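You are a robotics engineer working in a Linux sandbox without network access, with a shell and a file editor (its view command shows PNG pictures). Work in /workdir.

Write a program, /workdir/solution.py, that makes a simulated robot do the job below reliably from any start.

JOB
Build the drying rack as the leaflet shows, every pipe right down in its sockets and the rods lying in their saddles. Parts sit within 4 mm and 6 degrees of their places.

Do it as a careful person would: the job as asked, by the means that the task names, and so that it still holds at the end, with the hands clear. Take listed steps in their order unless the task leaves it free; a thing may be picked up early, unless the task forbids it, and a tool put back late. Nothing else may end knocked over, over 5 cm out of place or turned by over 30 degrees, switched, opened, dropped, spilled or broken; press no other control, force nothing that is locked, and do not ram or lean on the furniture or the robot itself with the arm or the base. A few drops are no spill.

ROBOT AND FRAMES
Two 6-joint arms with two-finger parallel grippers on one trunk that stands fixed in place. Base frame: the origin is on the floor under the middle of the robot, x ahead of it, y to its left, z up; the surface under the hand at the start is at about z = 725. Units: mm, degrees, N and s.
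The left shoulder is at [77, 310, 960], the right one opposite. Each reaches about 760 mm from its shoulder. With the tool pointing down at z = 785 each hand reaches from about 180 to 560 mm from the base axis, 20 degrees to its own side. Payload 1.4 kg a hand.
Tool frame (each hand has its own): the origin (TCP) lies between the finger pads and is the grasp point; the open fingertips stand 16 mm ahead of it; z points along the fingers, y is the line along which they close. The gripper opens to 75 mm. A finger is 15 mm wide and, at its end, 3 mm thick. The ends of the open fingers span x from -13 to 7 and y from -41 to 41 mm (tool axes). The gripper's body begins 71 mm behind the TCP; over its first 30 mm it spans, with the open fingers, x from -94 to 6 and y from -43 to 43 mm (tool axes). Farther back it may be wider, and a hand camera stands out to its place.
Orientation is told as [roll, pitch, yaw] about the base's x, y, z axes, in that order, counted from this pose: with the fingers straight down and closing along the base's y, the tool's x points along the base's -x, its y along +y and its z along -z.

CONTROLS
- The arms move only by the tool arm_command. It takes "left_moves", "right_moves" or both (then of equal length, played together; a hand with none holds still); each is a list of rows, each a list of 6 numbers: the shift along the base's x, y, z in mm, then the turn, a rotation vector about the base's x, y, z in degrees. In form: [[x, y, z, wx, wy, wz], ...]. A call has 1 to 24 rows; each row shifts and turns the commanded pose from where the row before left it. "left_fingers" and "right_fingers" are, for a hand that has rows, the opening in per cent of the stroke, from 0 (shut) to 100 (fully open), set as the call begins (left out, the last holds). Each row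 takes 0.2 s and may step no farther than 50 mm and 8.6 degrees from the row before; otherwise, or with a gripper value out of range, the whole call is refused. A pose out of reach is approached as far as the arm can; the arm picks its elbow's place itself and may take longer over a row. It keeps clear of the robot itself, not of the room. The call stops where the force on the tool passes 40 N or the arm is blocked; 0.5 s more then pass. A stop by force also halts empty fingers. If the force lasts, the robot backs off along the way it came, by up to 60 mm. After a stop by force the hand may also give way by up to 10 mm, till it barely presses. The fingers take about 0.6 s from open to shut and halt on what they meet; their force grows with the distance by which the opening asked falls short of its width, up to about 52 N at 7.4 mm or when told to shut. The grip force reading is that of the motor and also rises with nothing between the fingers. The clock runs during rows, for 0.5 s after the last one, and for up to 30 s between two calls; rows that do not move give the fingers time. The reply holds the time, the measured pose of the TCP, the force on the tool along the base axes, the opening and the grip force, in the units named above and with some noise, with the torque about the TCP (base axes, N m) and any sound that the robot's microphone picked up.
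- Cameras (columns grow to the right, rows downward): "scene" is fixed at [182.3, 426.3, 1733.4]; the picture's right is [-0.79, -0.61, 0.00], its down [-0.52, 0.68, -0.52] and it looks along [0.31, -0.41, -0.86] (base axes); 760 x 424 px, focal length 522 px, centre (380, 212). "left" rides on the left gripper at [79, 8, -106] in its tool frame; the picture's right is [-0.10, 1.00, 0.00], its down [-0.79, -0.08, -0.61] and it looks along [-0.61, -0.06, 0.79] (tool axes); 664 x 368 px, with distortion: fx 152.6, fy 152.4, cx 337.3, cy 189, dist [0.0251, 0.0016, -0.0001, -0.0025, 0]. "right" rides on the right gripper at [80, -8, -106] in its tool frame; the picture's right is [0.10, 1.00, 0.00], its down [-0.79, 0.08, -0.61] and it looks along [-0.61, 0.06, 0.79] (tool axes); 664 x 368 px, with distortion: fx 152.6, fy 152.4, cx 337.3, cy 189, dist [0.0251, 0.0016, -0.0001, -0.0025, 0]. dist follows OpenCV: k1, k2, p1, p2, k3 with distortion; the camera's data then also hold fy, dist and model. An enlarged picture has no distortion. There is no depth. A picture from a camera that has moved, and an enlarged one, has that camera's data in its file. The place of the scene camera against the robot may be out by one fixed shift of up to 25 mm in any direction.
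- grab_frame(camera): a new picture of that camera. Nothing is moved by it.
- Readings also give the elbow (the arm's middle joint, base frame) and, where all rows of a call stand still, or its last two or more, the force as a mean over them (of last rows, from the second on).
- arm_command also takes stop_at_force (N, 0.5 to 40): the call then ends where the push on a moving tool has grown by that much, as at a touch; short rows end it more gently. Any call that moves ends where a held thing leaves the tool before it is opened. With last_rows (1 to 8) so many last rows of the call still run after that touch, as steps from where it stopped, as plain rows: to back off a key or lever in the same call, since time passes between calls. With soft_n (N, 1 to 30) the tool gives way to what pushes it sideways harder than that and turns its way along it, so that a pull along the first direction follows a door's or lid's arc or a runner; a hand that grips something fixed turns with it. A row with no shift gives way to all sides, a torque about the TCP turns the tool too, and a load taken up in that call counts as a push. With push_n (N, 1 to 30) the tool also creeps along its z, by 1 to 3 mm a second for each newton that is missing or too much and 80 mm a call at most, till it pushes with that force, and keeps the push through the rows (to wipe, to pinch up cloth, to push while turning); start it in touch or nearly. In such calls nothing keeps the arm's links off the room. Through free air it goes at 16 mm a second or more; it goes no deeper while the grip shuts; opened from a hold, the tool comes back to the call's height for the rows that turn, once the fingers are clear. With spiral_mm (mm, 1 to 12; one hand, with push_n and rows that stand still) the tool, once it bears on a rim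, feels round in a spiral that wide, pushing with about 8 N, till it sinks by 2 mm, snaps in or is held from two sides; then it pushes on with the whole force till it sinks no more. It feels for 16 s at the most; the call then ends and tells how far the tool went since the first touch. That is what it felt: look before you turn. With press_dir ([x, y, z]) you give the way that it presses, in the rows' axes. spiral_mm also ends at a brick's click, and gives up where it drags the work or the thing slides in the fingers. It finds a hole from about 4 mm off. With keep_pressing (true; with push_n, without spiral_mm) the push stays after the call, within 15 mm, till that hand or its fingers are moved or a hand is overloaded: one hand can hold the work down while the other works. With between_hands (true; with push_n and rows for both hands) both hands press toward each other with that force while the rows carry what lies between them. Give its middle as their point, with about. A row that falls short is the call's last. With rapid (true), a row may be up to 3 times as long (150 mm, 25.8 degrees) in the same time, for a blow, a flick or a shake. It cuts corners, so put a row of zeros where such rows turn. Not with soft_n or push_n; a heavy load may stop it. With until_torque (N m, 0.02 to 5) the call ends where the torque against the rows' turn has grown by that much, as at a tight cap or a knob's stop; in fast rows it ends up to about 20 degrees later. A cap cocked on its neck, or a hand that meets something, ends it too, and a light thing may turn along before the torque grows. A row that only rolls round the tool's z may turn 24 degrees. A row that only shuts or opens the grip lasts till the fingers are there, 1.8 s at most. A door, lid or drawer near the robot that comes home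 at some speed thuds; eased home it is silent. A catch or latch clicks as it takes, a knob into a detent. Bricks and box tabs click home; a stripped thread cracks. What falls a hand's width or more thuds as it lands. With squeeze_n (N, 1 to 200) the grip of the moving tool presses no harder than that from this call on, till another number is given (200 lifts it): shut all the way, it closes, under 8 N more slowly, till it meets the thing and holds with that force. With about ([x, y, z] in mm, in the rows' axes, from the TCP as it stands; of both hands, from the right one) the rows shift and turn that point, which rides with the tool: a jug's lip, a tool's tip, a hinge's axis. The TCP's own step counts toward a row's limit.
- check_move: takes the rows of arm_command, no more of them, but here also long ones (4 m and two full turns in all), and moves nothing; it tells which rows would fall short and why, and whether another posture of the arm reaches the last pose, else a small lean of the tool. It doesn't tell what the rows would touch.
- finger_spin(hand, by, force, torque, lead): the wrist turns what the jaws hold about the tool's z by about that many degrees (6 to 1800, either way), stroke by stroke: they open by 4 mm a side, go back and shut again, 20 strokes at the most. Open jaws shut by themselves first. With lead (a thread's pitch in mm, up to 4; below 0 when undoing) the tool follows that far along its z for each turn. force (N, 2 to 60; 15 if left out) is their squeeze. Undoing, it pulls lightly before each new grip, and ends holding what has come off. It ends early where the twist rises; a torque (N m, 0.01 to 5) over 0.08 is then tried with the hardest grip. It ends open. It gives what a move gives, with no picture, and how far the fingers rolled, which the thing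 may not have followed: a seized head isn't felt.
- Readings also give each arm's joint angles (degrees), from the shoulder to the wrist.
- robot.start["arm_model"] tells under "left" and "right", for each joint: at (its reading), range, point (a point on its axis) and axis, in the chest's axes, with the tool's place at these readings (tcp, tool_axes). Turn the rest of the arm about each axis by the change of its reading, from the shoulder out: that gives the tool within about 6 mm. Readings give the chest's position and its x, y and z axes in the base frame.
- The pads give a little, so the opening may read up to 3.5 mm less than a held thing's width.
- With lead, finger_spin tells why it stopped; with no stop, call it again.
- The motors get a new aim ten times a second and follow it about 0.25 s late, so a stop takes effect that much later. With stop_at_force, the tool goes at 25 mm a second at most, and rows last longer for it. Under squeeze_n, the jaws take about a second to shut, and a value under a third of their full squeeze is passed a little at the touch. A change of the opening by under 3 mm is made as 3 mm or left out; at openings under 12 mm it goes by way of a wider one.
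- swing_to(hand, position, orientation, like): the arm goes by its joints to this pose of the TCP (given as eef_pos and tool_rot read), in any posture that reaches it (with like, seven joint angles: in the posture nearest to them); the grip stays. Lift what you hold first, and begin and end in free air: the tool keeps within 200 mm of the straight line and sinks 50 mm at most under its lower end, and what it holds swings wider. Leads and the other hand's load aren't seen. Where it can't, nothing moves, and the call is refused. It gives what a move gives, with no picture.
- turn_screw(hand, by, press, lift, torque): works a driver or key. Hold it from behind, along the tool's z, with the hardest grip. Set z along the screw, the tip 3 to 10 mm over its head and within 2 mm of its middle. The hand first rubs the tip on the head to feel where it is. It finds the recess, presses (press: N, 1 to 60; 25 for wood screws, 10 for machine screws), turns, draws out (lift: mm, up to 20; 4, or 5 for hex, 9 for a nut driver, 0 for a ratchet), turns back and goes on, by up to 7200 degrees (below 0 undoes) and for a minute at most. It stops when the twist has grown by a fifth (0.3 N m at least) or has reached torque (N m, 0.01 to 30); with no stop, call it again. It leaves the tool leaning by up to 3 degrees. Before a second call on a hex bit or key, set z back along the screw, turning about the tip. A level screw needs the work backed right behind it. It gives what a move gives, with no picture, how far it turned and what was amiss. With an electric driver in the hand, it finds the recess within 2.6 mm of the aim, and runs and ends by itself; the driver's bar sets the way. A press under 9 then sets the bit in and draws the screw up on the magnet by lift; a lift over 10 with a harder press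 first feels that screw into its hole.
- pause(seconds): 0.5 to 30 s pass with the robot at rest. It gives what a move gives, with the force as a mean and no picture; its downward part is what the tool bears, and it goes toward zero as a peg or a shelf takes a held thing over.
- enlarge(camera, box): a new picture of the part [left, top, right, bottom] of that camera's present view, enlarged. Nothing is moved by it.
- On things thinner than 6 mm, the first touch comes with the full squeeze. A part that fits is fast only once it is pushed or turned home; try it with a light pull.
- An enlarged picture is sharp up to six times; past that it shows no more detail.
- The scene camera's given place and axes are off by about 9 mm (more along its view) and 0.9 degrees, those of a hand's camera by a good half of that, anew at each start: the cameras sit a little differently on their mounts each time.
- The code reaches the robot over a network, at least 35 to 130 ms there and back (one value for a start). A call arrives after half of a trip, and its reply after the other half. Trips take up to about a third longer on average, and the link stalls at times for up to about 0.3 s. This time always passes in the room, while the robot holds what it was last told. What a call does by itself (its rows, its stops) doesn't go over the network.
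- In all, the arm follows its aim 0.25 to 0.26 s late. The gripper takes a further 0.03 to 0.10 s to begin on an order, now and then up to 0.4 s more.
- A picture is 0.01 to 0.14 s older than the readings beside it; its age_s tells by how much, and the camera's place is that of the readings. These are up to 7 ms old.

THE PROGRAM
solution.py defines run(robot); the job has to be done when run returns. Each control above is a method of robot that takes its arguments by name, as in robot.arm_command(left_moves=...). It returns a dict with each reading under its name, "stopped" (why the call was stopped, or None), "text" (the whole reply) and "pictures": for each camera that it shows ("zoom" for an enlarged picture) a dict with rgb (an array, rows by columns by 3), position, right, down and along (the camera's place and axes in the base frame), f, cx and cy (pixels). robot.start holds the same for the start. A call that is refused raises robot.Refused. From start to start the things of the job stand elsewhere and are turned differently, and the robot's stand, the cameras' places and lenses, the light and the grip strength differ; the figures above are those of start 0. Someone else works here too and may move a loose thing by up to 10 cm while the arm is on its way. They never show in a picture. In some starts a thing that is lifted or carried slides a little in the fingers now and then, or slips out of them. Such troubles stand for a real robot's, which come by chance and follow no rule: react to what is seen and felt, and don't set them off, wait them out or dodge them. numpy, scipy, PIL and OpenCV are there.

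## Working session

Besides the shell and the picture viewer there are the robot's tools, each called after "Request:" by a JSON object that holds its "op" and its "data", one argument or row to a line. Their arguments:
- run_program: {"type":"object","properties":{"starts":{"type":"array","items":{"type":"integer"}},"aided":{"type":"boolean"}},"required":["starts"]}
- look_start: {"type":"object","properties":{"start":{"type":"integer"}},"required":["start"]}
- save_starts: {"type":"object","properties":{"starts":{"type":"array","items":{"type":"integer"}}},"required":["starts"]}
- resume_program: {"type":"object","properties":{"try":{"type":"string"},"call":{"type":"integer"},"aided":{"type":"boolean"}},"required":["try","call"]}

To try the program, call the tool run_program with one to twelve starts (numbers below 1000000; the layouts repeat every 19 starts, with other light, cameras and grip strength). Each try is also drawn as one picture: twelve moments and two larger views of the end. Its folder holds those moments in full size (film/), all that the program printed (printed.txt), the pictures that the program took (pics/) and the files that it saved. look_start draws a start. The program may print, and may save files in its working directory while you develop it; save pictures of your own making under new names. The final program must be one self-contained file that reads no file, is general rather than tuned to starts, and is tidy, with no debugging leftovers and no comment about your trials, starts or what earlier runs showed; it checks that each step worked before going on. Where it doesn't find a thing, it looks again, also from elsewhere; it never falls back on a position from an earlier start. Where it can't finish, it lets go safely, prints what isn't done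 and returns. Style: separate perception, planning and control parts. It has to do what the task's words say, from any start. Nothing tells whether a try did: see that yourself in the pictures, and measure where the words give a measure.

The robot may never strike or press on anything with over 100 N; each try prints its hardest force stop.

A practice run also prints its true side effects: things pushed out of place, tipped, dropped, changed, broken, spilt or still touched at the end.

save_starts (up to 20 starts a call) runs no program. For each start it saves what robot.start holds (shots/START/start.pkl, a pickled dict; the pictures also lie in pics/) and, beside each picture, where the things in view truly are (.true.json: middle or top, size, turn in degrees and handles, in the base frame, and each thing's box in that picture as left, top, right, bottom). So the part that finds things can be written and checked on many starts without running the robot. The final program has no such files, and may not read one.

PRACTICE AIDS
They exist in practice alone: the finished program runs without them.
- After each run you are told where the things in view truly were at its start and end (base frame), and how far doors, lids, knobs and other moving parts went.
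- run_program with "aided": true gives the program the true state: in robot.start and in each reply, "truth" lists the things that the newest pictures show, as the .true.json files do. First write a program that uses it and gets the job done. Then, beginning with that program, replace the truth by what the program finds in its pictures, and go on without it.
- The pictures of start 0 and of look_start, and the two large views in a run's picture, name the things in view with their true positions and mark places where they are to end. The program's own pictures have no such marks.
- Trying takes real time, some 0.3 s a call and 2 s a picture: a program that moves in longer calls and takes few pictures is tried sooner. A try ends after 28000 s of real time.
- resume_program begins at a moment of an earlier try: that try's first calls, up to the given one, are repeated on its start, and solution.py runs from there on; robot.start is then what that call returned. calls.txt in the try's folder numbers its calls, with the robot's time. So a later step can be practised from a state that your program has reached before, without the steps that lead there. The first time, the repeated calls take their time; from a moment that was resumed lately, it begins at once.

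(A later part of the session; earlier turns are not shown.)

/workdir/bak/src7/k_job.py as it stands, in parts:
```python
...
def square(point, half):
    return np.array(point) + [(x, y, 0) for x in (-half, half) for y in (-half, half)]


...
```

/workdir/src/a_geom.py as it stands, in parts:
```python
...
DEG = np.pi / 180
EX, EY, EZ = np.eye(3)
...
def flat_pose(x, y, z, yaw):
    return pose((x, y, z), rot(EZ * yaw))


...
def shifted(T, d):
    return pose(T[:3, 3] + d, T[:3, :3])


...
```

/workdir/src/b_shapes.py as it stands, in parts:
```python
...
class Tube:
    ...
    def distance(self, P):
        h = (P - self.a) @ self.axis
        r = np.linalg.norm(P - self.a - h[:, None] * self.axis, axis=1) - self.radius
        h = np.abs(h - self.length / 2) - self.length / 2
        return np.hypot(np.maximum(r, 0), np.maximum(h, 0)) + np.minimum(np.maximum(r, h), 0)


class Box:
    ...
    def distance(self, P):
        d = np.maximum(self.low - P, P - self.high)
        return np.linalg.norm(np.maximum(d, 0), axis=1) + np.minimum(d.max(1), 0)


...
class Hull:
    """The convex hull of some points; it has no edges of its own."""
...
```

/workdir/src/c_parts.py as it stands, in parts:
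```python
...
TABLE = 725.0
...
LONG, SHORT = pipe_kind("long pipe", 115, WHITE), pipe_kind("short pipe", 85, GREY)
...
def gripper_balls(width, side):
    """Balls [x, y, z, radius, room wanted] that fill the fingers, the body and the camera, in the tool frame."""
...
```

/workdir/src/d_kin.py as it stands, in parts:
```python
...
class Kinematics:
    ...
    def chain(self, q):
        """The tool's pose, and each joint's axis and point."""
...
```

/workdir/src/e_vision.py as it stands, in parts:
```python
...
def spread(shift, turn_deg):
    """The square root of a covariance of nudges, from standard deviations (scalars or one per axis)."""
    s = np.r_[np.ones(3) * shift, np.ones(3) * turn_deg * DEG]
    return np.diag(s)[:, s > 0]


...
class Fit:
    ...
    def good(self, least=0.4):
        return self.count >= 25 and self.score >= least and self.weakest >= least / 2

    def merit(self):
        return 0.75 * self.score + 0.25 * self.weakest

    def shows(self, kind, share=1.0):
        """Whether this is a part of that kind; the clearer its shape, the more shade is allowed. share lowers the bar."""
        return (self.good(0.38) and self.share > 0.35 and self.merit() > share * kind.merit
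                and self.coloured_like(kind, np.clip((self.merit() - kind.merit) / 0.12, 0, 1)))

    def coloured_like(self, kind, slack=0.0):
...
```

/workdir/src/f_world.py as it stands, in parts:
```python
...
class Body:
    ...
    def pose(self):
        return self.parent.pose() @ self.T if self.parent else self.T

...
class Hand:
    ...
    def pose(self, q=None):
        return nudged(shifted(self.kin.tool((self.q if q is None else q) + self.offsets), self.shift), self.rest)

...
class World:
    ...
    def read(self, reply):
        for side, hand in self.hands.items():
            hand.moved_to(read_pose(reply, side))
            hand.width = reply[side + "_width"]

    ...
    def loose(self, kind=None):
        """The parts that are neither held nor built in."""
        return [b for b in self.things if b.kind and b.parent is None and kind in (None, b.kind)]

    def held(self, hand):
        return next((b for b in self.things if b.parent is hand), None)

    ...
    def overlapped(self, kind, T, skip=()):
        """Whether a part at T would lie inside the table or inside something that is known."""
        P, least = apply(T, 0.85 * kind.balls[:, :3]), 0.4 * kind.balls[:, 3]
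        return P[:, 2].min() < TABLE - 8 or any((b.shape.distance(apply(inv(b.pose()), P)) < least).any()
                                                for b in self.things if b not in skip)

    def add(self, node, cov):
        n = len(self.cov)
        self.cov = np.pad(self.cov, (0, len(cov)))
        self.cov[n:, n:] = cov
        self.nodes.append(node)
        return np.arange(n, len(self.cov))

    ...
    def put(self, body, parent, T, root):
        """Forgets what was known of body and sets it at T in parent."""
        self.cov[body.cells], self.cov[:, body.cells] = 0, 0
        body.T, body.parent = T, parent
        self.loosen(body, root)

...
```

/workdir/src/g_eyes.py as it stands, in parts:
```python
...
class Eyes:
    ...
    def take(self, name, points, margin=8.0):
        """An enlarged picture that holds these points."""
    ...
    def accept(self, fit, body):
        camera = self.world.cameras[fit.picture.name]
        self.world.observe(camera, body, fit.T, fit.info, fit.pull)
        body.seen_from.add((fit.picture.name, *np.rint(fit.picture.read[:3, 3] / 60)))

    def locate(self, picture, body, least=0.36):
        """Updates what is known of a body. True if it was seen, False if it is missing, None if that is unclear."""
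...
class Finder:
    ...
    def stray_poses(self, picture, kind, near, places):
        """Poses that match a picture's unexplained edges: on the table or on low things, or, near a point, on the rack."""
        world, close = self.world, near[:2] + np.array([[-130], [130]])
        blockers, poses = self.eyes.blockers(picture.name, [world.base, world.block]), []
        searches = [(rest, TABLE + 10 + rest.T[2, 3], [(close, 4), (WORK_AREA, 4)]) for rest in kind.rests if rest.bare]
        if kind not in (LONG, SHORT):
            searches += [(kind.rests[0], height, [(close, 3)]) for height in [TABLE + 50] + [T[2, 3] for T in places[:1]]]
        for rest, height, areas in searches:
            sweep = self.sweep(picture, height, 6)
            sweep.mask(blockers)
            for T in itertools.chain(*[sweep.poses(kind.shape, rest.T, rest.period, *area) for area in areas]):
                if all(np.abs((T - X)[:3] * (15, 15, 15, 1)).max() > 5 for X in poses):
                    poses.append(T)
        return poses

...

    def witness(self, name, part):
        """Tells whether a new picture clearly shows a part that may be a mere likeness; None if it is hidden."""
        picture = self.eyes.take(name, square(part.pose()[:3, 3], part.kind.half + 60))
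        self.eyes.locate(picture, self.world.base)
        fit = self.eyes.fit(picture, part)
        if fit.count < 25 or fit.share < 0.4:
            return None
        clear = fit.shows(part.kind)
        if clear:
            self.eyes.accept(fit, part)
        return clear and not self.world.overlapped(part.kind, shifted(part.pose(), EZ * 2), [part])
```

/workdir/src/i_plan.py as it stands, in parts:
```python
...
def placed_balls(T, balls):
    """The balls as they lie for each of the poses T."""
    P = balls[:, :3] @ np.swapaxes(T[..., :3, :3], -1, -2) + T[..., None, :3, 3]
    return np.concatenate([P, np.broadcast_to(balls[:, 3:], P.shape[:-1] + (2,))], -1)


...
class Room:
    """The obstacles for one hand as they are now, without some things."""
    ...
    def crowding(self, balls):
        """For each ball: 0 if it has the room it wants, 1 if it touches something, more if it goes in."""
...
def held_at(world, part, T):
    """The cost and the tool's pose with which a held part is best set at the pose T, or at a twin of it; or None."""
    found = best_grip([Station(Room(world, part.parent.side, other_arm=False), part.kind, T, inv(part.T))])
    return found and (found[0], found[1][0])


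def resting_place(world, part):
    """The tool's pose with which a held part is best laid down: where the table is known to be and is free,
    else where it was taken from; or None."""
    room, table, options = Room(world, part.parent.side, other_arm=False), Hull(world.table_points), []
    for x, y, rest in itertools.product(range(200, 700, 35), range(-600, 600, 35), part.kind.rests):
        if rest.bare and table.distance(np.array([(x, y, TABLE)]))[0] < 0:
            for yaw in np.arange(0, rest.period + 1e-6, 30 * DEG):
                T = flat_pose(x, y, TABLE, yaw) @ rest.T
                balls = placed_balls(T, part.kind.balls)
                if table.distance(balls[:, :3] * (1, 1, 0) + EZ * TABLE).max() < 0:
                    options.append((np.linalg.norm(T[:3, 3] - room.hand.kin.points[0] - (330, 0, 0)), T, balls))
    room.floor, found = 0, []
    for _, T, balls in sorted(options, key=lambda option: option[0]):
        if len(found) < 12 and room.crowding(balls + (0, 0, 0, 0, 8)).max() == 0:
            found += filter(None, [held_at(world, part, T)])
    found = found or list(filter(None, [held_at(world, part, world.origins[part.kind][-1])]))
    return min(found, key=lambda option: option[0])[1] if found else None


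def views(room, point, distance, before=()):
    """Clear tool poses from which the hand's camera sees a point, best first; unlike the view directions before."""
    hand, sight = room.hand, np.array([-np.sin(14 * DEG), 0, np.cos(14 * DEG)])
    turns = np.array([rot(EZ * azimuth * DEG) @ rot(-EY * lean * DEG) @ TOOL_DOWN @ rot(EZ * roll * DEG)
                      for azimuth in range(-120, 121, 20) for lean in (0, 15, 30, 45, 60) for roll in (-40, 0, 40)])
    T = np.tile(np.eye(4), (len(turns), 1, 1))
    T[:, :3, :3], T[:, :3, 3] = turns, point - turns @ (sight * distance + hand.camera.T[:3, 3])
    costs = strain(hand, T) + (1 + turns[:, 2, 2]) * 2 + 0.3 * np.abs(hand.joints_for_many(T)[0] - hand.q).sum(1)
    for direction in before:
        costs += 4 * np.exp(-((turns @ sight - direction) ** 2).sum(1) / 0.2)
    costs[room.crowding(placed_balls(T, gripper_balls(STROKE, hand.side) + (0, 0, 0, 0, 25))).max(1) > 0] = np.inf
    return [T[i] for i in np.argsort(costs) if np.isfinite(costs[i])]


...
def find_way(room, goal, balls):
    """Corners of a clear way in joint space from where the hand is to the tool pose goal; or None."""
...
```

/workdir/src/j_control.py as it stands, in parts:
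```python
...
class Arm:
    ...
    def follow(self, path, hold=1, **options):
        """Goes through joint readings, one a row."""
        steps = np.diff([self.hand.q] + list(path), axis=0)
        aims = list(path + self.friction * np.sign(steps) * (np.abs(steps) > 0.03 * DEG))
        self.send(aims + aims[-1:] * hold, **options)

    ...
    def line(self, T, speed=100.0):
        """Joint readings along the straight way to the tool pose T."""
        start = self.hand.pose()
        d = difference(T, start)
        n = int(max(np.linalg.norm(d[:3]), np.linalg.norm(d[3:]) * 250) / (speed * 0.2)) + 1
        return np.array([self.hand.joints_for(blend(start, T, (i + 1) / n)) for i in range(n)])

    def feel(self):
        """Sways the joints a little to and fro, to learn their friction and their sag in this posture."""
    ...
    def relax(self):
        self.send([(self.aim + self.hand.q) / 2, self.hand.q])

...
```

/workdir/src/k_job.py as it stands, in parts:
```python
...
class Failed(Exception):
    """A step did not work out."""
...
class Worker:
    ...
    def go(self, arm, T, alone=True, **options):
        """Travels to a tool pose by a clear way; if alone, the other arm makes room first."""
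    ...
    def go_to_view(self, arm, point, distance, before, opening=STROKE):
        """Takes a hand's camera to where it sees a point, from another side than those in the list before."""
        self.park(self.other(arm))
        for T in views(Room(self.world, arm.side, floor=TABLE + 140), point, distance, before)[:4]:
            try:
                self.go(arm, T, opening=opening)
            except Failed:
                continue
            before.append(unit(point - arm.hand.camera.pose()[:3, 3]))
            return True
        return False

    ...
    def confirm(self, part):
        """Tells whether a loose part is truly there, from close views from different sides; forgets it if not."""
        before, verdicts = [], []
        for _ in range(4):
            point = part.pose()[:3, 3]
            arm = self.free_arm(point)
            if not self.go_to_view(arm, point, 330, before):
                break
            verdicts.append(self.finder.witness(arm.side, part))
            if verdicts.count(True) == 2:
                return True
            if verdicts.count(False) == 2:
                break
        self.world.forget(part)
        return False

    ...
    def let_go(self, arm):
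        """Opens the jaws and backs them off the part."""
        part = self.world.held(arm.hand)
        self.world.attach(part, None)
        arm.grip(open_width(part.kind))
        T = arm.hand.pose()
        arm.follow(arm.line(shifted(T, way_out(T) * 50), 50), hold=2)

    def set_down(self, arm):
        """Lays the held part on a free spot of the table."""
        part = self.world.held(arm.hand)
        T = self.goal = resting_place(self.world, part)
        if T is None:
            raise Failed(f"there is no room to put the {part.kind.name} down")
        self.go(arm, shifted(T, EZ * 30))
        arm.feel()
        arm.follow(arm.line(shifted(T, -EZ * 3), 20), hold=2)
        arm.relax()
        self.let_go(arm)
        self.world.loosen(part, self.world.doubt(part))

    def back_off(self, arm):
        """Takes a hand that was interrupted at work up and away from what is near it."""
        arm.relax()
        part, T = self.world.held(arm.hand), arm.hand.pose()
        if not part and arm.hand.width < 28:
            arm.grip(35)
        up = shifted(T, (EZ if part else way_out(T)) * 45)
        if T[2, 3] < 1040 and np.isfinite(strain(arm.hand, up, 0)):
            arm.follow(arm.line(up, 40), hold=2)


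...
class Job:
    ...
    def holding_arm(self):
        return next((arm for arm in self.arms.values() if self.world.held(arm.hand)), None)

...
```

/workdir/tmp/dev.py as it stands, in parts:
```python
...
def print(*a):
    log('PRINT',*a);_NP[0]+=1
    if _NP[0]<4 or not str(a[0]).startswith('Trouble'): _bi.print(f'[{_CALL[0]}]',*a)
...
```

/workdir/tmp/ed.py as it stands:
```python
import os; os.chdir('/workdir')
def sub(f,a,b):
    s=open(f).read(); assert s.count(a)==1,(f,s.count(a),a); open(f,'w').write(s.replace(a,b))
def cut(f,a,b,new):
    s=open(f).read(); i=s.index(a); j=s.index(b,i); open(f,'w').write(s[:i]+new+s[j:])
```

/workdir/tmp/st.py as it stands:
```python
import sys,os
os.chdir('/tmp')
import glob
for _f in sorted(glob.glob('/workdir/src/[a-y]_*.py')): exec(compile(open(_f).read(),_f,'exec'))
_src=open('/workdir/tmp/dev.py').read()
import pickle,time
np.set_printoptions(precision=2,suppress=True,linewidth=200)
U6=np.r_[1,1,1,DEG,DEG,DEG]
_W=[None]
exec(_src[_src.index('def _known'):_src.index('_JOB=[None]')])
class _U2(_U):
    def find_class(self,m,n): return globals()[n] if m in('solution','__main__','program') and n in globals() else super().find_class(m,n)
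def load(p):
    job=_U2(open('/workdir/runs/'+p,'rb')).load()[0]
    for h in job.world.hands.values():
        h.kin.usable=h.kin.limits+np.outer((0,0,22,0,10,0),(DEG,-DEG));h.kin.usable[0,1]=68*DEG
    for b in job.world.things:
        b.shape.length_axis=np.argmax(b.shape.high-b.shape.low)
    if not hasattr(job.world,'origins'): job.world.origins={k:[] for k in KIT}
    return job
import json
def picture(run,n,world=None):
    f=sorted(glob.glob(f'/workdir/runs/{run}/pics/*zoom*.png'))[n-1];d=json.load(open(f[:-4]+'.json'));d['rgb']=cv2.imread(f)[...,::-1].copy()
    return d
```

```bash
cd /workdir; sed -n '340,349p;864,876p;955,965p;981,986p' runs/023_start209/log.txt | cut -c1-140; cat > tmp/t17.py <<'E'
exec(open('/workdir/tmp/st.py').read())
j=load('023_start209/s525.pkl');w=j.world;h=w.hands['right']
print(w.right_end,w.back_end,h.pose()[:3,3])
P=np.array([552,-557,750.])
for d in (330,400,460):
    V=views(Room(w,'right',floor=TABLE+140),P,d,[]);print(d,len(V),[v[:3,3].round() for v in V[:4]])
    for T in V[:4]: print(find_way(Room(w,'right'),T,gripper_balls(75,'right')) is not None,end=' ')
print([(b.kind.name,b.pose()[:3,3].round()) for b in w.loose()])
for s in ('s255','s528'):
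    j=load(f'023_start226/{s}.pkl');w=j.world;part=w.held(j.holding_arm().hand);print(part.kind.name,part.parent.side,part.T[:3,3],part.T[:3,2],part.T[:3,0])
    room, table, options = Room(w, part.parent.side, other_arm=False), Hull(w.table_points), []
    P=np.array(w.table_points)[:,:2];from scipy.spatial import ConvexHull;print(P[ConvexHull(P).vertices].round().tolist())
    for x, y, rest in itertools.product(range(200, 700, 35), range(-600, 600, 35), part.kind.rests):
        if rest.bare and table.distance(np.array([(x, y, TABLE)]))[0] < 0:
            for yaw in np.arange(0, rest.period + 1e-6, 30 * DEG):
                T = flat_pose(x, y, TABLE, yaw) @ rest.T
                balls = placed_balls(T, part.kind.balls)
                if table.distance(balls[:, :3] * (1, 1, 0) + EZ * TABLE).max() < 0: options.append((T,balls))
    room.floor=0;free=[T for T,b in options if room.crowding(b+(0,0,0,0,8)).max()==0]
    print(len(options),len(free),sorted({tuple(T[:2,3].astype(int).tolist()) for T in free}))
E
python3 tmp/t17.py; cat tmp/t13.out
```

```text
[82 268s]    v38 r f256 rod#18? s0.66 w0.36 n99 sh0.74 z0.6 d[-0.1  4.8 -0.6  0.   0.1 -1.3]
[82 268s]    v38 r f256 rod#19 s0.56 w0.48 n96 sh0.73 z1.2 d[ 0.1  0.9 -0.3 -0.  -0.   0.1]
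[82 268s]    v38 r f256 rod#19? s0.60 w0.45 n96 sh0.73 z0.2 d[-0.1  1.2 -0.5  0.   0.1  0.3]
[82 268s]    v38 r f256 rod#22 s0.71 w0.50 n95 sh0.73 z0.6 d[ 0.2  0.2 -0.5  0.   0.   0.1]
[82 268s]    v38 r f256 rod#23 s0.77 w0.48 n94 sh0.72 z0.5 d[ 0.1  0.2 -0.3  0.   0.   0. ]
[82 268s]    v38 r f256 elbow rail#20 s0.69 w0.53 n69 sh0.53 z0.6 d[-0.2 -0.2  0.1 -0.1 -0.  -0.1]
[82 268s] CONFIRM? elbow rail#24 [ 552.3 -556.2  750.7] [-0.9 -0.4  0. ]
[82 268s]    FORGET elbow rail#24 [ 552.3 -556.2  750.7]
[82 268s] CONFIRMED False [ 552.3 -556.2  750.7] [-0.9 -0.4  0. ] [-0.  0.  1.]
[84 277s]    v39 r f258 base s0.74 w0.73 n190 sh0.73 z1.7 d[-1.1 -3.7 -2.9 -0.3  0.3 -0.2]
[535 1029s]    v142 r f275 rod#22 s0.63 w0.40 n136 sh1.00 z0.8 d[ 0.1  0.4 -0.1 -0.  -0.   0. ]
[535 1029s]    v142 r f275 rod#22? s0.65 w0.42 n136 sh1.00 z0.2 d[ 0.2  0.9 -0.3  0.  -0.1  0.1]
[535 1029s] CONFIRM? elbow rail#20 [ 406.6 -503.7  751.2] [1. 0. 0.]
[537 1038s]    v143 r f298 elbow rail#20 s0.54 w0.51 n111 sh1.00 z0.5 d[-0.1 -2.8 -1.6  0.2  0.   0.4]
[537 1038s]    v143 NEW elbow rail#20 s0.54 w0.51 [ 406.6 -506.4  749.6]
[539 1042s]    v144 r f314 elbow rail#20 s0.48 w0.39 n147 sh1.00 z1.2 d[-2.8  0.2  0.1  0.   0.4 -0.1]
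[541 1044s]    v145 r f316 elbow rail#20 s0.48 w0.37 n150 sh1.00 z0.8 d[-1.5 -0.5  1.  -0.2  0.3 -0. ]
[541 1044s]    FORGET elbow rail#20 [ 406.8 -506.   749.6]
[541 1044s] CONFIRMED False [ 406.8 -506.   749.6] [1. 0. 0.] [-0.  0.  1.]
[541 1044s] CONFIRM? elbow rail#20 [ 552.1 -556.8  750.7] [-0.9 -0.4 -0. ]
[541 1044s]    FORGET elbow rail#20 [ 552.1 -556.8  750.7]
[541 1044s] CONFIRMED False [ 552.1 -556.8  750.7] [-0.9 -0.4 -0. ] [ 0. -0.  1.]
[542 1044s]    v146 s f1078 base s0.73 w0.68 n78 sh0.25 z0.3 d[-0.3  0.3  0.6 -0.   0.   0. ]
[596 1265s]    v172 r f268 rod#22 s0.43 w0.29 n75 sh0.55 z0.0 d[-0.  0.  0. -0.  0. -0.]
[596 1265s]    v172 r f268 rod#22? s0.44 w0.27 n71 sh0.55 z1.0 d[-0.1 -6.4  0.5 -0.  -0.2 -3. ]
[596 1265s] CONFIRM? elbow rail#20 [ 406.4 -497.   751.9] [-1.  0.  0.]
[598 1277s]    v173 r f284 elbow rail#20 s0.36 w0.35 n120 sh1.00 z1.0 d[-1.7 -6.8 -0.4  0.1 -0.5  1.3]
[600 1281s]    v174 r f286 base s0.69 w0.55 n49 sh0.19 z2.1 d[-0.4 -3.6 -4.7 -0.5  0.1 -0.1]
[600 1281s]    v174 r f286 elbow rail#20 s0.64 w0.57 n118 sh1.00 z0.9 d[-0.6 -7.  -3.1  0.7 -1.8  1.6]
[600 1281s]    v174 NEW elbow rail#20 s0.64 w0.57 [ 405.9 -504.   748.8]
[602 1285s]    v175 r f296 elbow rail#20 s0.37 w0.24 n136 sh1.00 z0.7 d[-0.9  0.1  0.4 -0.3  0.4 -0.1]
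[602 1285s]    FORGET elbow rail#20 [ 406.1 -503.8  748.7]
[602 1285s] CONFIRMED False [ 406.1 -503.8  748.7] [-1. -0. -0.] [-0.  0.  1.]
[605 1295s]    v176 r f268 base s0.69 w0.64 n160 sh0.59 z0.9 d[-0.1  1.3  1.   0.3  0.   0. ]
[619 1372s] CONFIRM? elbow rail#20 [ 552.7 -554.2  750.9] [-0.9 -0.4  0. ]
[621 1381s]    v182 r f294 elbow rail#20 s0.37 w0.27 n131 sh1.00 z0.9 d[-3.2  0.3  4.6 -1.2 -1.3  1.5]
[623 1382s]    v183 r f294 elbow rail#20 s0.36 w0.31 n128 sh1.00 z0.6 d[-0.2 -2.7  0.8 -0.6 -0.2 -0.1]
[623 1382s]    FORGET elbow rail#20 [ 552.7 -554.2  750.9]
[623 1382s] CONFIRMED False [ 552.7 -554.2  750.9] [-0.9 -0.4  0. ] [ 0. -0.  1.]
[625 1386s]    v184 r f282 base s0.76 w0.73 n137 sh0.52 z1.0 d[-1.9  0.4 -1.5 -0.   0.3  0.1]
-528.8766096200316 740.9682390353624 [ 256.83 -414.95 1023.53]
330 0 []
400 11 [array([ 469., -427.,  980.]), array([ 481., -420.,  980.]), array([ 493., -421.,  985.]), array([ 442., -379.,  933.])]
True True True True 460 13 [array([ 394., -445., 1025.]), array([ 406., -426., 1024.]), array([ 427., -418., 1030.]), array([ 442., -398., 1025.])]
True True True True [('rod', array([ 497., -299.,  749.])), ('rod', array([ 498., -339.,  749.])), ('elbow rail', array([ 444., -451.,  747.]))]
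tee rail left [-3.18  0.03  0.57] [-0.94  0.01  0.34] [-0.26  0.66 -0.71]
[[757.0, -358.0], [666.0, 428.0], [666.0, 429.0], [598.0, 497.0], [464.0, 568.0], [237.0, 496.0], [284.0, -431.0], [478.0, -475.0], [502.0, -472.0], [756.0, -383.0], [756.0, -382.0]]
4543 397 [(270, -75), (270, -40), (270, -5), (270, 30), (270, 65), (270, 100), (270, 135), (270, 170), (270, 205), (270, 240), (270, 275), (270, 310), (270, 345), (270, 380), (270, 415), (305, -355), (305, -320), (305, -285), (305, -250), (305, -215), (305, -180), (305, -145), (305, -110), (305, -75), (305, -40), (305, -5), (305, 30), (305, 65), (305, 100), (305, 135), (305, 170), (305, 205), (305, 240), (305, 275), (305, 310), (305, 345), (305, 380), (305, 415), (305, 450), (340, -355), (340, -320), (340, -285), (340, -250), (340, -215), (340, -180), (340, -145), (340, -110), (340, -75), (340, -40), (340, -5), (340, 30), (340, 65), (340, 100), (340, 135), (340, 170), (340, 205), (340, 240), (340, 275), (340, 310), (340, 345), (340, 380), (340, 415), (340, 450), (340, 485), (375, -390), (375, -355), (375, -320), (375, -110), (375, -75), (375, -40), (375, 205), (375, 240), (375, 275), (375, 310), (375, 345), (375, 380), (375, 415), (375, 450), (375, 485), (375, 520), (410, -75), (410, -40), (410, 415), (410, 450), (410, 485), (410, 520), (445, -75), (445, 450), (445, 485), (445, 520), (480, -75), (480, 485), (515, 485), (515, 520), (620, -320), (655, -320)]
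long pipe left [-1.27  0.    7.05] [-0.93 -0.    0.35] [-0.35 -0.17 -0.92]
[[757.0, -358.0], [666.0, 428.0], [666.0, 429.0], [598.0, 497.0], [464.0, 568.0], [237.0, 496.0], [284.0, -431.0], [478.0, -475.0], [502.0, -472.0], [756.0, -383.0], [756.0, -382.0]]
2242 606 [(270, -145), (270, -110), (270, -75), (270, -40), (270, -5), (270, 30), (270, 65), (270, 100), (270, 135), (270, 170), (270, 205), (270, 240), (270, 275), (270, 310), (270, 345), (270, 380), (270, 415), (270, 450), (270, 485), (305, -425), (305, -390), (305, -355), (305, -320), (305, -285), (305, -250), (305, -215), (305, -180), (305, -145), (305, -110), (305, -75), (305, -40), (305, -5), (305, 30), (305, 65), (305, 100), (305, 135), (305, 170), (305, 205), (305, 240), (305, 275), (305, 310), (305, 345), (305, 380), (305, 415), (305, 450), (305, 485), (340, -425), (340, -390), (340, -355), (340, -320), (340, -285), (340, -250), (340, -215), (340, -180), (340, -145), (340, -110), (340, -75), (340, -40), (340, -5), (340, 30), (340, 65), (340, 100), (340, 135), (340, 170), (340, 205), (340, 240), (340, 275), (340, 310), (340, 345), (340, 380), (340, 415), (340, 450), (340, 485), (340, 520), (375, -425), (375, -390), (375, -355), (375, -320), (375, -110), (375, -75), (375, -40), (375, 100), (375, 135), (375, 170), (375, 205), (375, 240), (375, 275), (375, 310), (375, 345), (375, 380), (375, 415), (375, 450), (375, 485), (375, 520), (410, -425), (410, -390), (410, -355), (410, -320), (410, -110), (410, -75), (410, -40), (410, 205), (410, 380), (410, 415), (410, 450), (410, 485), (410, 520), (445, -460), (445, -425), (445, -390), (445, -355), (445, -320), (445, -75), (445, -40), (445, 415), (445, 450), (445, 485), (445, 520), (445, 555), (480, -460), (480, -425), (480, -390), (480, -355), (480, -320), (480, -75),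 (480, 450), (480, 485), (480, 520), (480, 555), (515, -460), (515, -425), (515, -390), (515, -355), (515, -320), (515, -75), (515, 485), (515, 520), (550, -425), (550, -390), (550, -355), (550, -320), (550, -75), (550, 485), (550, 520), (585, -425), (585, -320), (585, -75), (585, 485), (620, -425), (620, -320), (620, 205), (655, -320), (655, -285), (655, 205), (690, -320), (690, -285), (690, 205)]
0: | tee far[639  -1] direct l3.5; l3.5(q3 58,L51) l0.8(q3 66,L30) | elb far[639  -1] direct Noneinf; r6.6(q3 83,L10) *l7.0(q3 52,L61) r1.1(q3 84,L22)
```

```bash
cd /workdir; grep -A8 "CONFIRM?" runs/023_start209/log.txt runs/023_start211/log.txt runs/023_start226/log.txt runs/023_start225/log.txt runs/023_start198/log.txt -h | awk '/CONFIRM\?/{printf "\n%s %s %s %s %s %s %s:",$4,$5,$6,$7,$8,$9,$10;n=$5;on=1;next} /CONFIRMED/{printf " => %s",$4;on=0} on&&index($0,n" s")&&!/NEW/{for(i=1;i<=NF;i++) if($i~/^[sw]0\./) printf " %s",$i; printf ";"}' | cut -c1-150 | grep -v "rail#2. \[ *\(40\|55\)" | head -40
python3 - <<'E'
exec(open('/workdir/tmp/ed.py').read())
f='src/g_eyes.py'
sub(f,"""        if kind not in (LONG, SHORT):
            searches +=""","""        if kind in (LONG, SHORT):
            searches += [(kind.rests[-1], TABLE + 42, [(close, 3)])]
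        else:
            searches +=""")
cut(f,"    def witness(self","\n\n",'''    def witness(self, name, part):
        """How well a new picture shows a part that may be a mere likeness: 2 clearly, 1 faintly, 0 not; None if hidden."""
        kind, picture = part.kind, self.eyes.take(name, square(part.pose()[:3, 3], part.kind.half + 60))
        self.eyes.locate(picture, self.world.base)
        fit = self.eyes.fit(picture, part)
        if fit.count < 25 or fit.share < 0.4:
            return None
        faint = fit.good(0.33) and fit.merit() > 0.76 * kind.merit and (not kind.spins or fit.coloured_like(kind, 1))
        if not faint:
            return 0
        self.eyes.accept(fit, part)
        return 0 if self.world.overlapped(kind, shifted(part.pose(), EZ * 2), [part]) else 1 + fit.shows(kind)''')
f='src/k_job.py'
sub(f,"""            if verdicts.count(True) == 2:
                return True
            if verdicts.count(False) == 2:
                break
""","""            if sum(filter(None, verdicts)) >= 3 and (2 in verdicts or not part.kind.spins):
                return True
            if verdicts.count(0) == 2:
                break
""")
sub(f,"""        for T in views(Room(self.world, arm.side, floor=TABLE + 140), point, distance, before)[:4]:
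""","""        room = Room(self.world, arm.side, floor=TABLE + 140)
        options = itertools.chain.from_iterable(views(room, point, distance + more, before)[:3] for more in (0, 60, 120))
        for T in itertools.islice(options, 6):
""")
cut(f,"        T = self.goal = resting_place(","    def back_off",'''        found = resting_place(self.world, part)
        if found is None:
            raise Failed(f"there is no room to put the {part.kind.name} down")
        self.goal, rest = found
        self.go(arm, shifted(self.goal, EZ * 30))
        arm.feel()
        arm.follow(arm.line(shifted(self.goal, -EZ * 3), 20), hold=2)
        arm.relax()
        self.let_go(arm)
        lying = shifted(part.pose(), EZ * (rest[2, 3] - part.pose()[2, 3]))
        self.world.put(part, None, lying, spread((7, 7, 1.5), (2, 2, 5)))

''')
f='src/i_plan.py'
cut(f,"def resting_place","def views(",'''def resting_place(world, part):
    """Where a held part is best laid down, on a free spot of the known table: the tool's pose and the part's; or None.

    If the fingers stand out below the part, it is let go from a little above the table.
    """
    room, table, options = Room(world, part.parent.side, floor=0, other_arm=False), Hull(world.table_points), []
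    for x, y, rest in itertools.product(range(200, 700, 35), range(-600, 600, 35), part.kind.rests):
        if rest.bare and table.distance(np.array([(x, y, TABLE)]))[0] < 0:
            for yaw in np.arange(0, rest.period + 1e-6, 30 * DEG):
                T = flat_pose(x, y, TABLE, yaw) @ rest.T
                balls = placed_balls(T, part.kind.balls)
                on_table = table.distance(balls[:, :3] * (1, 1, 0) + EZ * TABLE).max() < 0
                if on_table and room.crowding(balls + (0, 0, 0, 0, 8)).max() == 0:
                    options.append(T)
    options.sort(key=lambda T: np.linalg.norm(T[:3, 3] - room.hand.kin.points[0] - (330, 0, 0)))
    for height in (0, 9, 18):
        found = ((held_at(world, part, shifted(T, EZ * height)), T) for T in options if not height or abs(T[2, 2]) < 0.5)
        found = list(itertools.islice(((*way, T) for way, T in found if way), 12))
        if found:
            return min(found, key=lambda option: option[0])[1:]
    return None


''')
E
cat > tmp/t18.py <<'E'
exec(open('/workdir/tmp/st.py').read())
for s in ('s255','s528'):
    j=load(f'023_start226/{s}.pkl');w=j.world;part=w.held(j.holding_arm().hand);t=time.process_time()
    r=resting_place(w,part);print(time.process_time()-t, r and (r[0][:3,3],r[0][:3,2],r[1][:3,3],(r[0]@part.T)[:3,3]))
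E
python3 tmp/t18.py; cat tmp/t13.out
```

```text
elbow rail#20 [ 384.4 -485.8 964.7] [: s0.27 w0.16; s0.11 w0.07; => False
elbow rail#20 [ 399.9 -476.6 757.4] [: s0.40 w0.32; s0.66 w0.60; s0.44 w0.31; => False
elbow rail#20 [279.4 396.9 748.5] [-0. 1.: s0.22 w0.09; s0.20 w0.08; => False
elbow rail#20 [271.7 82.9 736.5] [-0. -1.: s0.16 w0.15; s0.32 w0.28; => False
elbow rail#20 [289.3 323. 747.4] [-0. 1.: s0.27 w0.23; s0.27 w0.24; => False
elbow rail#17 [ 481.3 -480.1 754.8] [: s0.42 w0.40; s0.64 w0.55; s0.41 w0.37; => False
elbow rail#17 [ 480.8 -488.3 745.4] [: s0.51 w0.48; s0.37 w0.31; s0.31 w0.26; => False
elbow rail#17 [829.4 290. 761.5] [-1. 0.1: s0.28 w0.24; s0.21 w0.20; => False
elbow rail#17 [490.3 163.2 955.4] [ 0.9: s0.28 w0.24; s0.17 w0.10; => False
elbow rail#17 [ 480.4 -480.9 751.6] [: s0.67 w0.61; s0.53 w0.52; => True
long pipe#11 [ 293.1 -107.7 791.2] [: s0.15 w0.08; s0.12 w0.11; => False
long pipe#11 [ 262.5 -140. 790.9] [-0.1: s0.28 w0.19; s0.13 w0.12; => False
long pipe#11 [ 266. -161.6 792.8] [-0.1: s0.11 w0.09; s0.32 w0.08; => False
long pipe#11 [208.8 67. 791.5] [0. 0.: s0.35 w0.14; s0.14 w0.12; => False
long pipe#11 [265.7 240.5 799.5] [-0.1 -0.1: s0.36 w0.14; s0.35 w0.13; => False
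long pipe#11 [172.6 33.7 789.1] [-0. 0.: s0.22 w0.09; s0.10 w0.05; => False
long pipe#24 [273.4 245. 809.4] [-0.1 -0.: s0.33 w0.13; s0.03 w0.02; => False
long pipe#24 [297.3 324. 745.2] [-1. 0.: s0.14 w0.12; s0.29 w0.29; => False
long pipe#24 [827.7 332.7 745.8] [-0. -1.: => False
long pipe#24 [ 213.4 -192.9 791.9] [: s0.15 w0.14; s0.10 w0.06; => False
long pipe#24 [432. 313.9 743.3] [-0. -1.: s0.50 w0.32; s0.23 w0.05; => False
long pipe#24 [267.3 246.3 745.4] [-1. 0.: s0.20 w0.15; s0.20 w0.10; => False
long pipe#24 [542.1 149.4 748.7] [ 0.8: s0.55 w0.41; s0.56 w0.42; => False
long pipe#24 [ 482.2 -403.1 738.5] [: s0.68 w0.66; s0.25 w0.16; s0.39 w0.34; => False
long pipe#24 [ 478.5 -386.8 746.2] [: s0.31 w0.29; s0.47 w0.28; => False
long pipe#24 [658. 190.1 745.6] [ 0.9: s0.25 w0.16; s0.25 w0.00; => False
long pipe#24 [220.6 75.6 789.5] [0.1 0.1: s0.32 w0.20; s0.14 w0.10; => False
long pipe#24 [295.5 315.8 745.5] [-1. 0.: s0.14 w0.11; s0.28 w0.09; => False
long pipe#24 [827.1 332.4 746.1] [-0. -1.: => False
long pipe#24 [542.6 148.2 748.7] [ 0.8: s0.36 w0.31; s0.54 w0.42; s0.80 w0.50;
long pipe#15 [675.5 271.3 796.9] [-0. 0.: s0.83 w0.79; s0.97 w0.96; => True
tee rail#23 [379.9 101.7 748.7] [-0.2 -1.: s0.78 w0.77; s0.76 w0.72; => True
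rod#8 [ 440.4 -103.2 735.8] [-1. -0.: => True
rod#9 [ 515.7 -268.5 741.6] [-1. -0.: => True
tee rail#17 [654.1 200.5 738.8] [0.2 1.: s0.67 w0.60; s0.53 w0.49; => True
tee rail#17 [653.8 200.4 740.5] [0.2 1.: s0.53 w0.43; s0.63 w0.58; => True
tee rail#17 [264.9 379.4 745.9] [ 0.: s0.61 w0.55; s0.70 w0.65; => True
tee rail#17 [301.6 413.4 741.9] [-0.5 -0.9: s0.64 w0.55; s0.59 w0.58; => True
tee rail#17 [301.7 449. 743.5] [-1. -0.: s0.59 w0.48; s0.55 w0.46; => True
17.8688413 (array([303.1 , 377.42, 755.57]), array([-0.36,  0.61, -0.71]), array([305., 380., 747.]), array([305., 380., 756.]))
12.317123607 (array([374.99, 313.69, 750.79]), array([ 0.  , -0.35, -0.93]), array([375.  , 310.  , 735.65]), array([375.  , 310.  , 744.65]))
0: | tee far[639  -1] direct l3.5; l3.5(q3 58,L51) l0.8(q3 66,L30) | elb far[639  -1] direct Noneinf; r6.6(q3 83,L10) *l7.0(q3 52,L61) r1.1(q3 84,L22)
1: | tee far[ 509 -116] direct l2.8; l2.8(q3 52,L36) l1.6(q3 65,L14) | elb far[ 509 -116] direct r0.8; r5.0(q3 62,L53) r0.8(q3 75,L30)
/workdir/tmp/t13.py:18: RuntimeWarning: invalid value encountered in arccos
  out+=f' {"*" if par else ""}{m.side[0]}{m.cost:.1f}(q3 {np.degrees(h.joints_for(f[1])[2]):.0f},L{np.degrees(np.arccos(-f[1][2,2])):.0f})'
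2: | tee far[591  19] direct l2.8; l2.8(q3 53,L36) l0.1(q3 82,Lnan) | elb far[591  19] direct r7.2; r5.0(q3 72,L20) *l5.1(q3 57,L41) r0.5(q3 72,L20)
3: | tee far[ 393 -131] direct l1.6; l1.6(q3 73,L28) l0.1(q3 84,L0) | elb far[ 393 -131] direct r0.1; r1.9(q3 64,L28) r0.1(q3 83,L10)
4: | tee far[504 213] direct l1.5; l1.8(q3 82,L40) l3.6(q3 72,L31) | elb far[504 213] direct Noneinf; r4.0(q3 60,L30) *l4.2(q3 89,L31) r1.3(q3 60,L30)
```

```bash
cd /workdir; ls runs/023_start227 | grep -v "^v\|^s[0-9]"; for s in 212 214 219 221 227 194; do grep SEATED runs/023_start$s/log.txt | tail -1 | sed 's/.*\] \[/[/;' >/dev/null; grep SEATED runs/023_start$s/log.txt | tail -1 | sed 's/\[True.*True\]//' | cut -c1-120; done; python3 - <<'E'
import ast,glob,re
src=''.join(open(f).read() for f in sorted(glob.glob('src/[a-y]_*.py')))
t=ast.parse(src)
names=set()
for n in ast.walk(t):
    if isinstance(n,(ast.FunctionDef,ast.ClassDef)): names.add(n.name)
    if isinstance(n,ast.Attribute) and isinstance(n.ctx,ast.Store): names.add(n.attr)
    if isinstance(n,ast.Name) and isinstance(n.ctx,ast.Store): names.add(n.id)
    if isinstance(n,ast.arg): names.add(n.arg)
    if isinstance(n,ast.alias): names.add(n.asname or n.name)
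print([n for n in names if len(re.findall(r'\b'+n+r'\b',src))<2 and not n.startswith('__')])
for f in sorted(glob.glob('src/[a-y]_*.py')):
    for i,l in enumerate(open(f),1):
        if len(l)>126: print(f,i,len(l))
E
head -30 src/a_geom.py
```

```text
calls.txt
film
film.png
log.txt
mot.npy
pics
printed.txt
solution.py
[590 978s]   SEATED right [None, None, None, None, True, True, True, True, None, None, None, None, True, True, True, Tru
[640 1091s]   SEATED left [None, None, None, None, True, True, True, True, None, None, None, None, True, True, True, Tru
[715 1138s]   SEATED left [None, None, None, None, True, True, True, True, None, None, None, None, True, True, True, Tru
[645 1148s]   SEATED right [None, None, None, None, True, True, True, True, None, None, None, None, True, True, True, Tr
[572 927s]   SEATED left [True] [-4.3  0.3  0.9 -0.1 -1. ]
[689 1156s]   SEATED left [None, None, None, None, True, True, True, True, None, None, None, None, True, True, True, Tru
['yaw_of']
src/e_vision.py 277 127
src/e_vision.py 286 127
src/e_vision.py 295 127
src/g_eyes.py 223 128
src/i_plan.py 113 127
src/i_plan.py 173 131
src/i_plan.py 295 129
src/k_job.py 142 132
src/k_job.py 170 130
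src/k_job.py 427 127
import collections
import copy
import functools
import itertools

import numpy as np
import cv2
from scipy.optimize import lsq_linear
from scipy.spatial import ConvexHull

cv2.setNumThreads(1)

# ======================================================================================
# Geometry.  Poses are 4x4 matrices, lengths mm, angles radians unless a name says deg.
# ======================================================================================

DEG = np.pi / 180
EX, EY, EZ = np.eye(3)


def unit(v):
    return v / np.maximum(np.linalg.norm(v, axis=-1, keepdims=True), 1e-12)


def rot(v):
    """Rotation matrix of a rotation vector."""
    return cv2.Rodrigues(np.asarray(v, float))[0]


def rotvec(R):
```

```bash
cd /workdir; grep -h -B0 "SEATED" runs/023_start{212,214,219,221,227,194,211,224,225}/log.txt | grep -v None | wc -l; for s in 212 214 219 221 227 194 211 224; do echo -n "$s: "; awk '/INSERT/{k=$5} /SEATED/&&k=="rod"&&/\[True\]/{sub(/.*\[True\] /,"");printf "%s ",$0}' runs/023_start$s/log.txt | tr -s ' '; echo; done; grep -n "yaw_of" -A4 src/a_geom.py; sed -n '277p;286p;295p' src/e_vision.py; cat tmp/t13.out | tail -n +7
```

```text
301
212: [-0.6 0.2 1.6 -0. 0.1] [ 0.2 0.2 1.6 -0. 0.2] [-1. 0. -0.7 -0. 0.7] [-0.6 0.9 0.6 -0. 1.1] 
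214: [-0.4 0.3 3.1 -0. 0.8] [-0.3 -0.3 1.9 -0. 0.5] [ 0.1 -1. 2.5 0. 0.5] [-0.1 -0.7 2.7 -0. 0.2] 
219: [ 0.1 0.3 2.1 -0. -0.2] [ 0.2 -0.2 -1. 0. -0.7] [-0.5 -0.2 1.9 0. -0.3] [-0.2 0.1 1.8 -0. -0.3] 
221: [ 0.4 -0.6 1.6 0. 0.2] [ 0.2 -0.1 1.4 0. 0.4] [ 0.6 -0.2 2.4 -0. 0.4] [-0.8 -0.9 1.5 -0. 0.5] 
227: [-0.4 0.1 1.3 0. 0.3] [-0.3 0.1 -0.1 -0. 0.1] [-0.5 0.5 1.1 -0. 0.3] [-2.2 -0.8 2.3 -0. 1.2] [-4.3 0.3 0.9 -0.1 -1. ] 
194: [-0.4 0.3 1.9 -0. 1.1] [-0.5 -0.1 1.8 -0. -0.2] [-0.4 -0.2 3.5 0. -0.1] [-1.8 -0.6 2.8 -0. -0. ] 
211: [ 0.5 0.6 0.1 -0. 0.2] [-0. 0.2 1.6 -0. -0.2] [-2.1 1.8 2.1 -0. -0.8] 
224: [-0.6 -0.4 0.3 0. -0.3] [-0.3 -0. 1.3 -0. -0.2] [ 0.1 -1.4 -0.8 -0. -0.9] 
51:def yaw_of(T):
52-    return np.arctan2(T[1, 0], T[0, 0])
53-
54-
55-def inv(T):
        self.miss = np.minimum(edge_maps(at[inside], angle[inside], self.SIZE) * np.float32(25 * self.PITCH / tolerance), 100)
        hidden[shown] = np.any([shape.hides(inv(T)[:3, 3], apply(inv(T), V), margin + 2) for shape, T, margin in blockers], 0)
        return (np.abs(self.picture.project(V) - self.picture.size / 2) < self.picture.size / 2 - 2).all(-1) & (V[..., 2] > 5)
4: | tee far[504 213] direct l1.5; l1.8(q3 82,L40) l3.6(q3 72,L31) | elb far[504 213] direct Noneinf; r4.0(q3 60,L30) *l4.2(q3 89,L31) r1.3(q3 60,L30)
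5: | tee far[459 159] direct l0.1; l1.0(q3 61,L30) l0.1(q3 82,L10) | elb far[459 159] direct r4.9; r3.4(q3 74,L20) *l3.4(q3 99,L31) r0.4(q3 74,L20)
6: | tee far[689 188] direct l9.7; l6.5(q3 91,L20) l5.9(q3 61,L40) | elb far[689 188] direct Noneinf; r10.6(q3 53,L51) *l12.8(q3 49,L44) r6.6(q3 53,L53)
/workdir/tmp/t13.py:18: RuntimeWarning: invalid value encountered in arccos
  out+=f' {"*" if par else ""}{m.side[0]}{m.cost:.1f}(q3 {np.degrees(h.joints_for(f[1])[2]):.0f},L{np.degrees(np.arccos(-f[1][2,2])):.0f})'
```

```bash
cd /workdir; n=$(grep -n "INSERT" runs/023_start227/log.txt | tail -1 | cut -d: -f1); tail -n +$n runs/023_start227/log.txt | grep -v "pulse\|pipe#\|tee rail" | cut -c1-135 | head -70
```

```text
[543 879s] INSERT right rod [  0.  40. 247.] [381.3   8.4 973.1]
[547 891s]   felt [0.43 1.28 0.6  0.54 0.73 0.65]
[548 891s]    v135 r f211 base s0.82 w0.76 n55 sh0.20 z1.2 d[-1.2  1.5 -1.4  0.2  0.2  0.2]
[548 891s]    v135 r f211 elbow rail#23 s0.78 w0.75 n23 sh0.11 z2.0 d[-1.9  0.3  1.7 -0.1  0.  -0. ]
[548 891s]    v135 r f211 elbow rail#22 s0.60 w0.56 n44 sh0.37 z1.3 d[-1.1  1.  -0.6 -0.1 -0.2  0.3]
[548 891s]    v135 r f211 elbow rail#22? s0.65 w0.62 n44 sh0.37 z0.8 d[-1.1  1.6 -1.1  0.1 -0.5  0.7]
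[548 891s]    v135 r f211 rod#24 s0.79 w0.79 n96 sh0.48 z0.7 d[ 0.  -0.2 -0.6 -0.5  0.1 -0. ]
[550 893s]    v136 r f211 base s0.62 w0.48 n52 sh0.19 z1.2 d[ 0.   1.8 -0.2  0.2 -0.   0.2]
[550 893s]    v136 r f211 elbow rail#23 s0.66 w0.63 n29 sh0.12 z2.2 d[-2.1  0.2  1.6 -0.1  0.2 -0.1]
[550 893s]    v136 r f211 elbow rail#22 s0.54 w0.52 n42 sh0.35 z0.4 d[-0.1  0.3 -0.2  0.   0.   0.1]
[550 893s]    v136 r f211 elbow rail#22? s0.57 w0.55 n43 sh0.35 z0.3 d[ 0.1  0.8 -0.5  0.3  0.1  0.3]
[550 893s]    v136 r f211 rod#24 s0.82 w0.82 n95 sh0.48 z0.5 d[ 0.  -0.  -0.3  0.1 -0.  -0. ]
[557 903s]   trim 3.1 -> 1.7 in 7
[557 903s]   LOWER lean 21 [-0.4 -0.6  3.4 -0.2 -0.1 10. ] [-4.7 -0.1  8. ]
[558 905s]   dipped [380.8   0.9 991. ] [0.6, 0.0, 0.5]
[559 906s]   pressed 3 0 [380.9  -0.5 982. ] [0.7, 0.8, 1.5]
[561 908s]   pressed 6 0 [381.2  -0.8 980.8] [-0.4, 0.0, 6.7]
[563 909s]    v137 r f211 base s0.70 w0.60 n48 sh0.18 z1.1 d[ 1.1 -0.3 -0.7 -0.1 -0.1 -0. ]
[563 909s]    v137 r f211 elbow rail#23 s0.51 w0.48 n47 sh0.17 z3.5 d[-1.1 -2.3 -0.1  0.2  0.  -0.1]
[563 909s]    v137 r f211 elbow rail#23? s0.60 w0.59 n45 sh0.16 z1.5 d[ 0.5 -2.9  0.2  0.7  2.1 -0. ]
[563 909s]    v137 r f211 elbow rail#22 s0.46 w0.38 n42 sh0.34 z0.5 d[ 0.4 -0.1 -0.2  0.   0.   0. ]
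[563 909s]    v137 r f211 elbow rail#22? s0.58 w0.49 n42 sh0.34 z0.4 d[ 0.6 -0.4 -0.7  0.1 -0.4  0.6]
[563 909s]    v137 r f211 rod#24 s0.75 w0.75 n87 sh0.44 z0.3 d[-0.  -0.1 -0.1  0.  -0.   0. ]
[563 909s]   -> True [ -1.7   0.1 -14.1   0.7  -1.6 -12.2] [0.2, 0.4, 1.6]
[566 914s]    v138 r f260 base s0.71 w0.67 n68 sh0.25 z0.9 d[-0.4 -0.2 -1.4 -0.   0.1  0. ]
[566 914s]    v138 r f260 rod#24 s0.73 w0.65 n140 sh0.71 z1.1 d[-0.9 -0.1 -0.2 -0.6 -0.  -0.1]
[566 914s]   SEATED right [True] [-2.2 -0.8  2.3 -0.   1.2]
[570 927s]    v139 l f303 base s0.71 w0.68 n155 sh0.58 z0.8 d[-1.2 -1.1 -0.7 -0.   0.1 -0.2]
[570 927s]    v139 l f303 block s0.94 w0.92 n23 sh0.68 z1.7 d[ 0.4 -1.1 -0.2 -0.  -0.1 -0. ]
[571 927s]    v140 l f312 base s0.75 w0.74 n147 sh0.55 z0.4 d[ 0.2 -0.2 -0.3 -0.  -0.  -0. ]
[571 927s]    v140 l f312 rod#18 s0.55 w0.23 n96 sh0.71 z1.4 d[ 0.4 -1.2  0.6 -0.   0.  -0. ]
[571 927s]    v140 l f312 rod#18? s0.59 w0.30 n85 sh0.62 z0.7 d[ 0.2 -1.8  1.3  0.4 -0.   0.4]
[571 927s]    v140 l f312 rod#17 s0.64 w0.36 n121 sh0.82 z2.2 d[ 0.2 -1.6  1.5  0.   0.  -0.2]
[571 927s]    v140 l f312 rod#17? s0.66 w0.38 n123 sh0.83 z0.8 d[-0.1 -1.9  1.9  0.3 -0.  -0.1]
[571 927s]    v140 l f312 elbow rail#23 s0.36 w0.32 n65 sh0.56 z2.3 d[-0.8  0.6 -2.8  1.3 -0.3 -0.3]
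[571 927s]    v140 l f312 elbow rail#23? s0.58 w0.46 n64 sh0.54 z1.0 d[-0.7  0.3 -2.5 -0.4 -2.1  0.2]
[571 927s]    v140 l f312 elbow rail#22 s0.55 w0.45 n74 sh0.46 z1.2 d[ 0.3  1.9 -0.3 -1.5  0.2 -0.6]
[571 927s]    v140 l f312 elbow rail#22? s0.58 w0.51 n73 sh0.45 z0.7 d[ 0.5  1.4 -1.9 -1.2 -0.6 -0.6]
[571 927s]    v140 l f312 rod#19 s0.58 w0.48 n80 sh0.54 z0.5 d[-0.3 -0.1  0.3 -0.1 -0.  -0.1]
[571 927s]    v140 l f312 rod#19? s0.66 w0.63 n83 sh0.56 z0.6 d[ 0.4 -0.4  1.2  0.8 -0.1 -1.1]
[571 927s]    v140 l f312 rod#24 s0.62 w0.21 n145 sh0.86 z1.8 d[ 0.5 -0.2 -2.   1.  -0.1 -0.1]
[571 927s]    v140 l f312 rod#24? s0.69 w0.39 n140 sh0.85 z1.6 d[ 1.5 -3.7 -3.1  1.6 -0.2  0.2]
[571 927s]   SEATED left [None, None, None, None, True, True, True, True, None, None, None, None, True, True, True, False] [-0.8  0.1  
[572 927s]    v141 l f644 base s0.78 w0.76 n43 sh0.10 z0.5 d[-0.1 -0.   0.1 -0.  -0.  -0.1]
[572 927s]    v141 l f644 rod#24 s0.73 w0.40 n302 sh0.86 z2.6 d[-2.9  1.5  1.5  0.6 -0.2  0.8]
[572 927s]    v141 l f644 rod#24? s0.73 w0.40 n304 sh0.87 z1.3 d[-3.7  2.   2.1  0.8 -0.1  1. ]
[572 927s]   SEATED left [True] [-4.3  0.3  0.9 -0.1 -1. ]
[573 935s] PRINT The rack is built.
[573 935s] END cpu 97 MB 298 real 2240
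```

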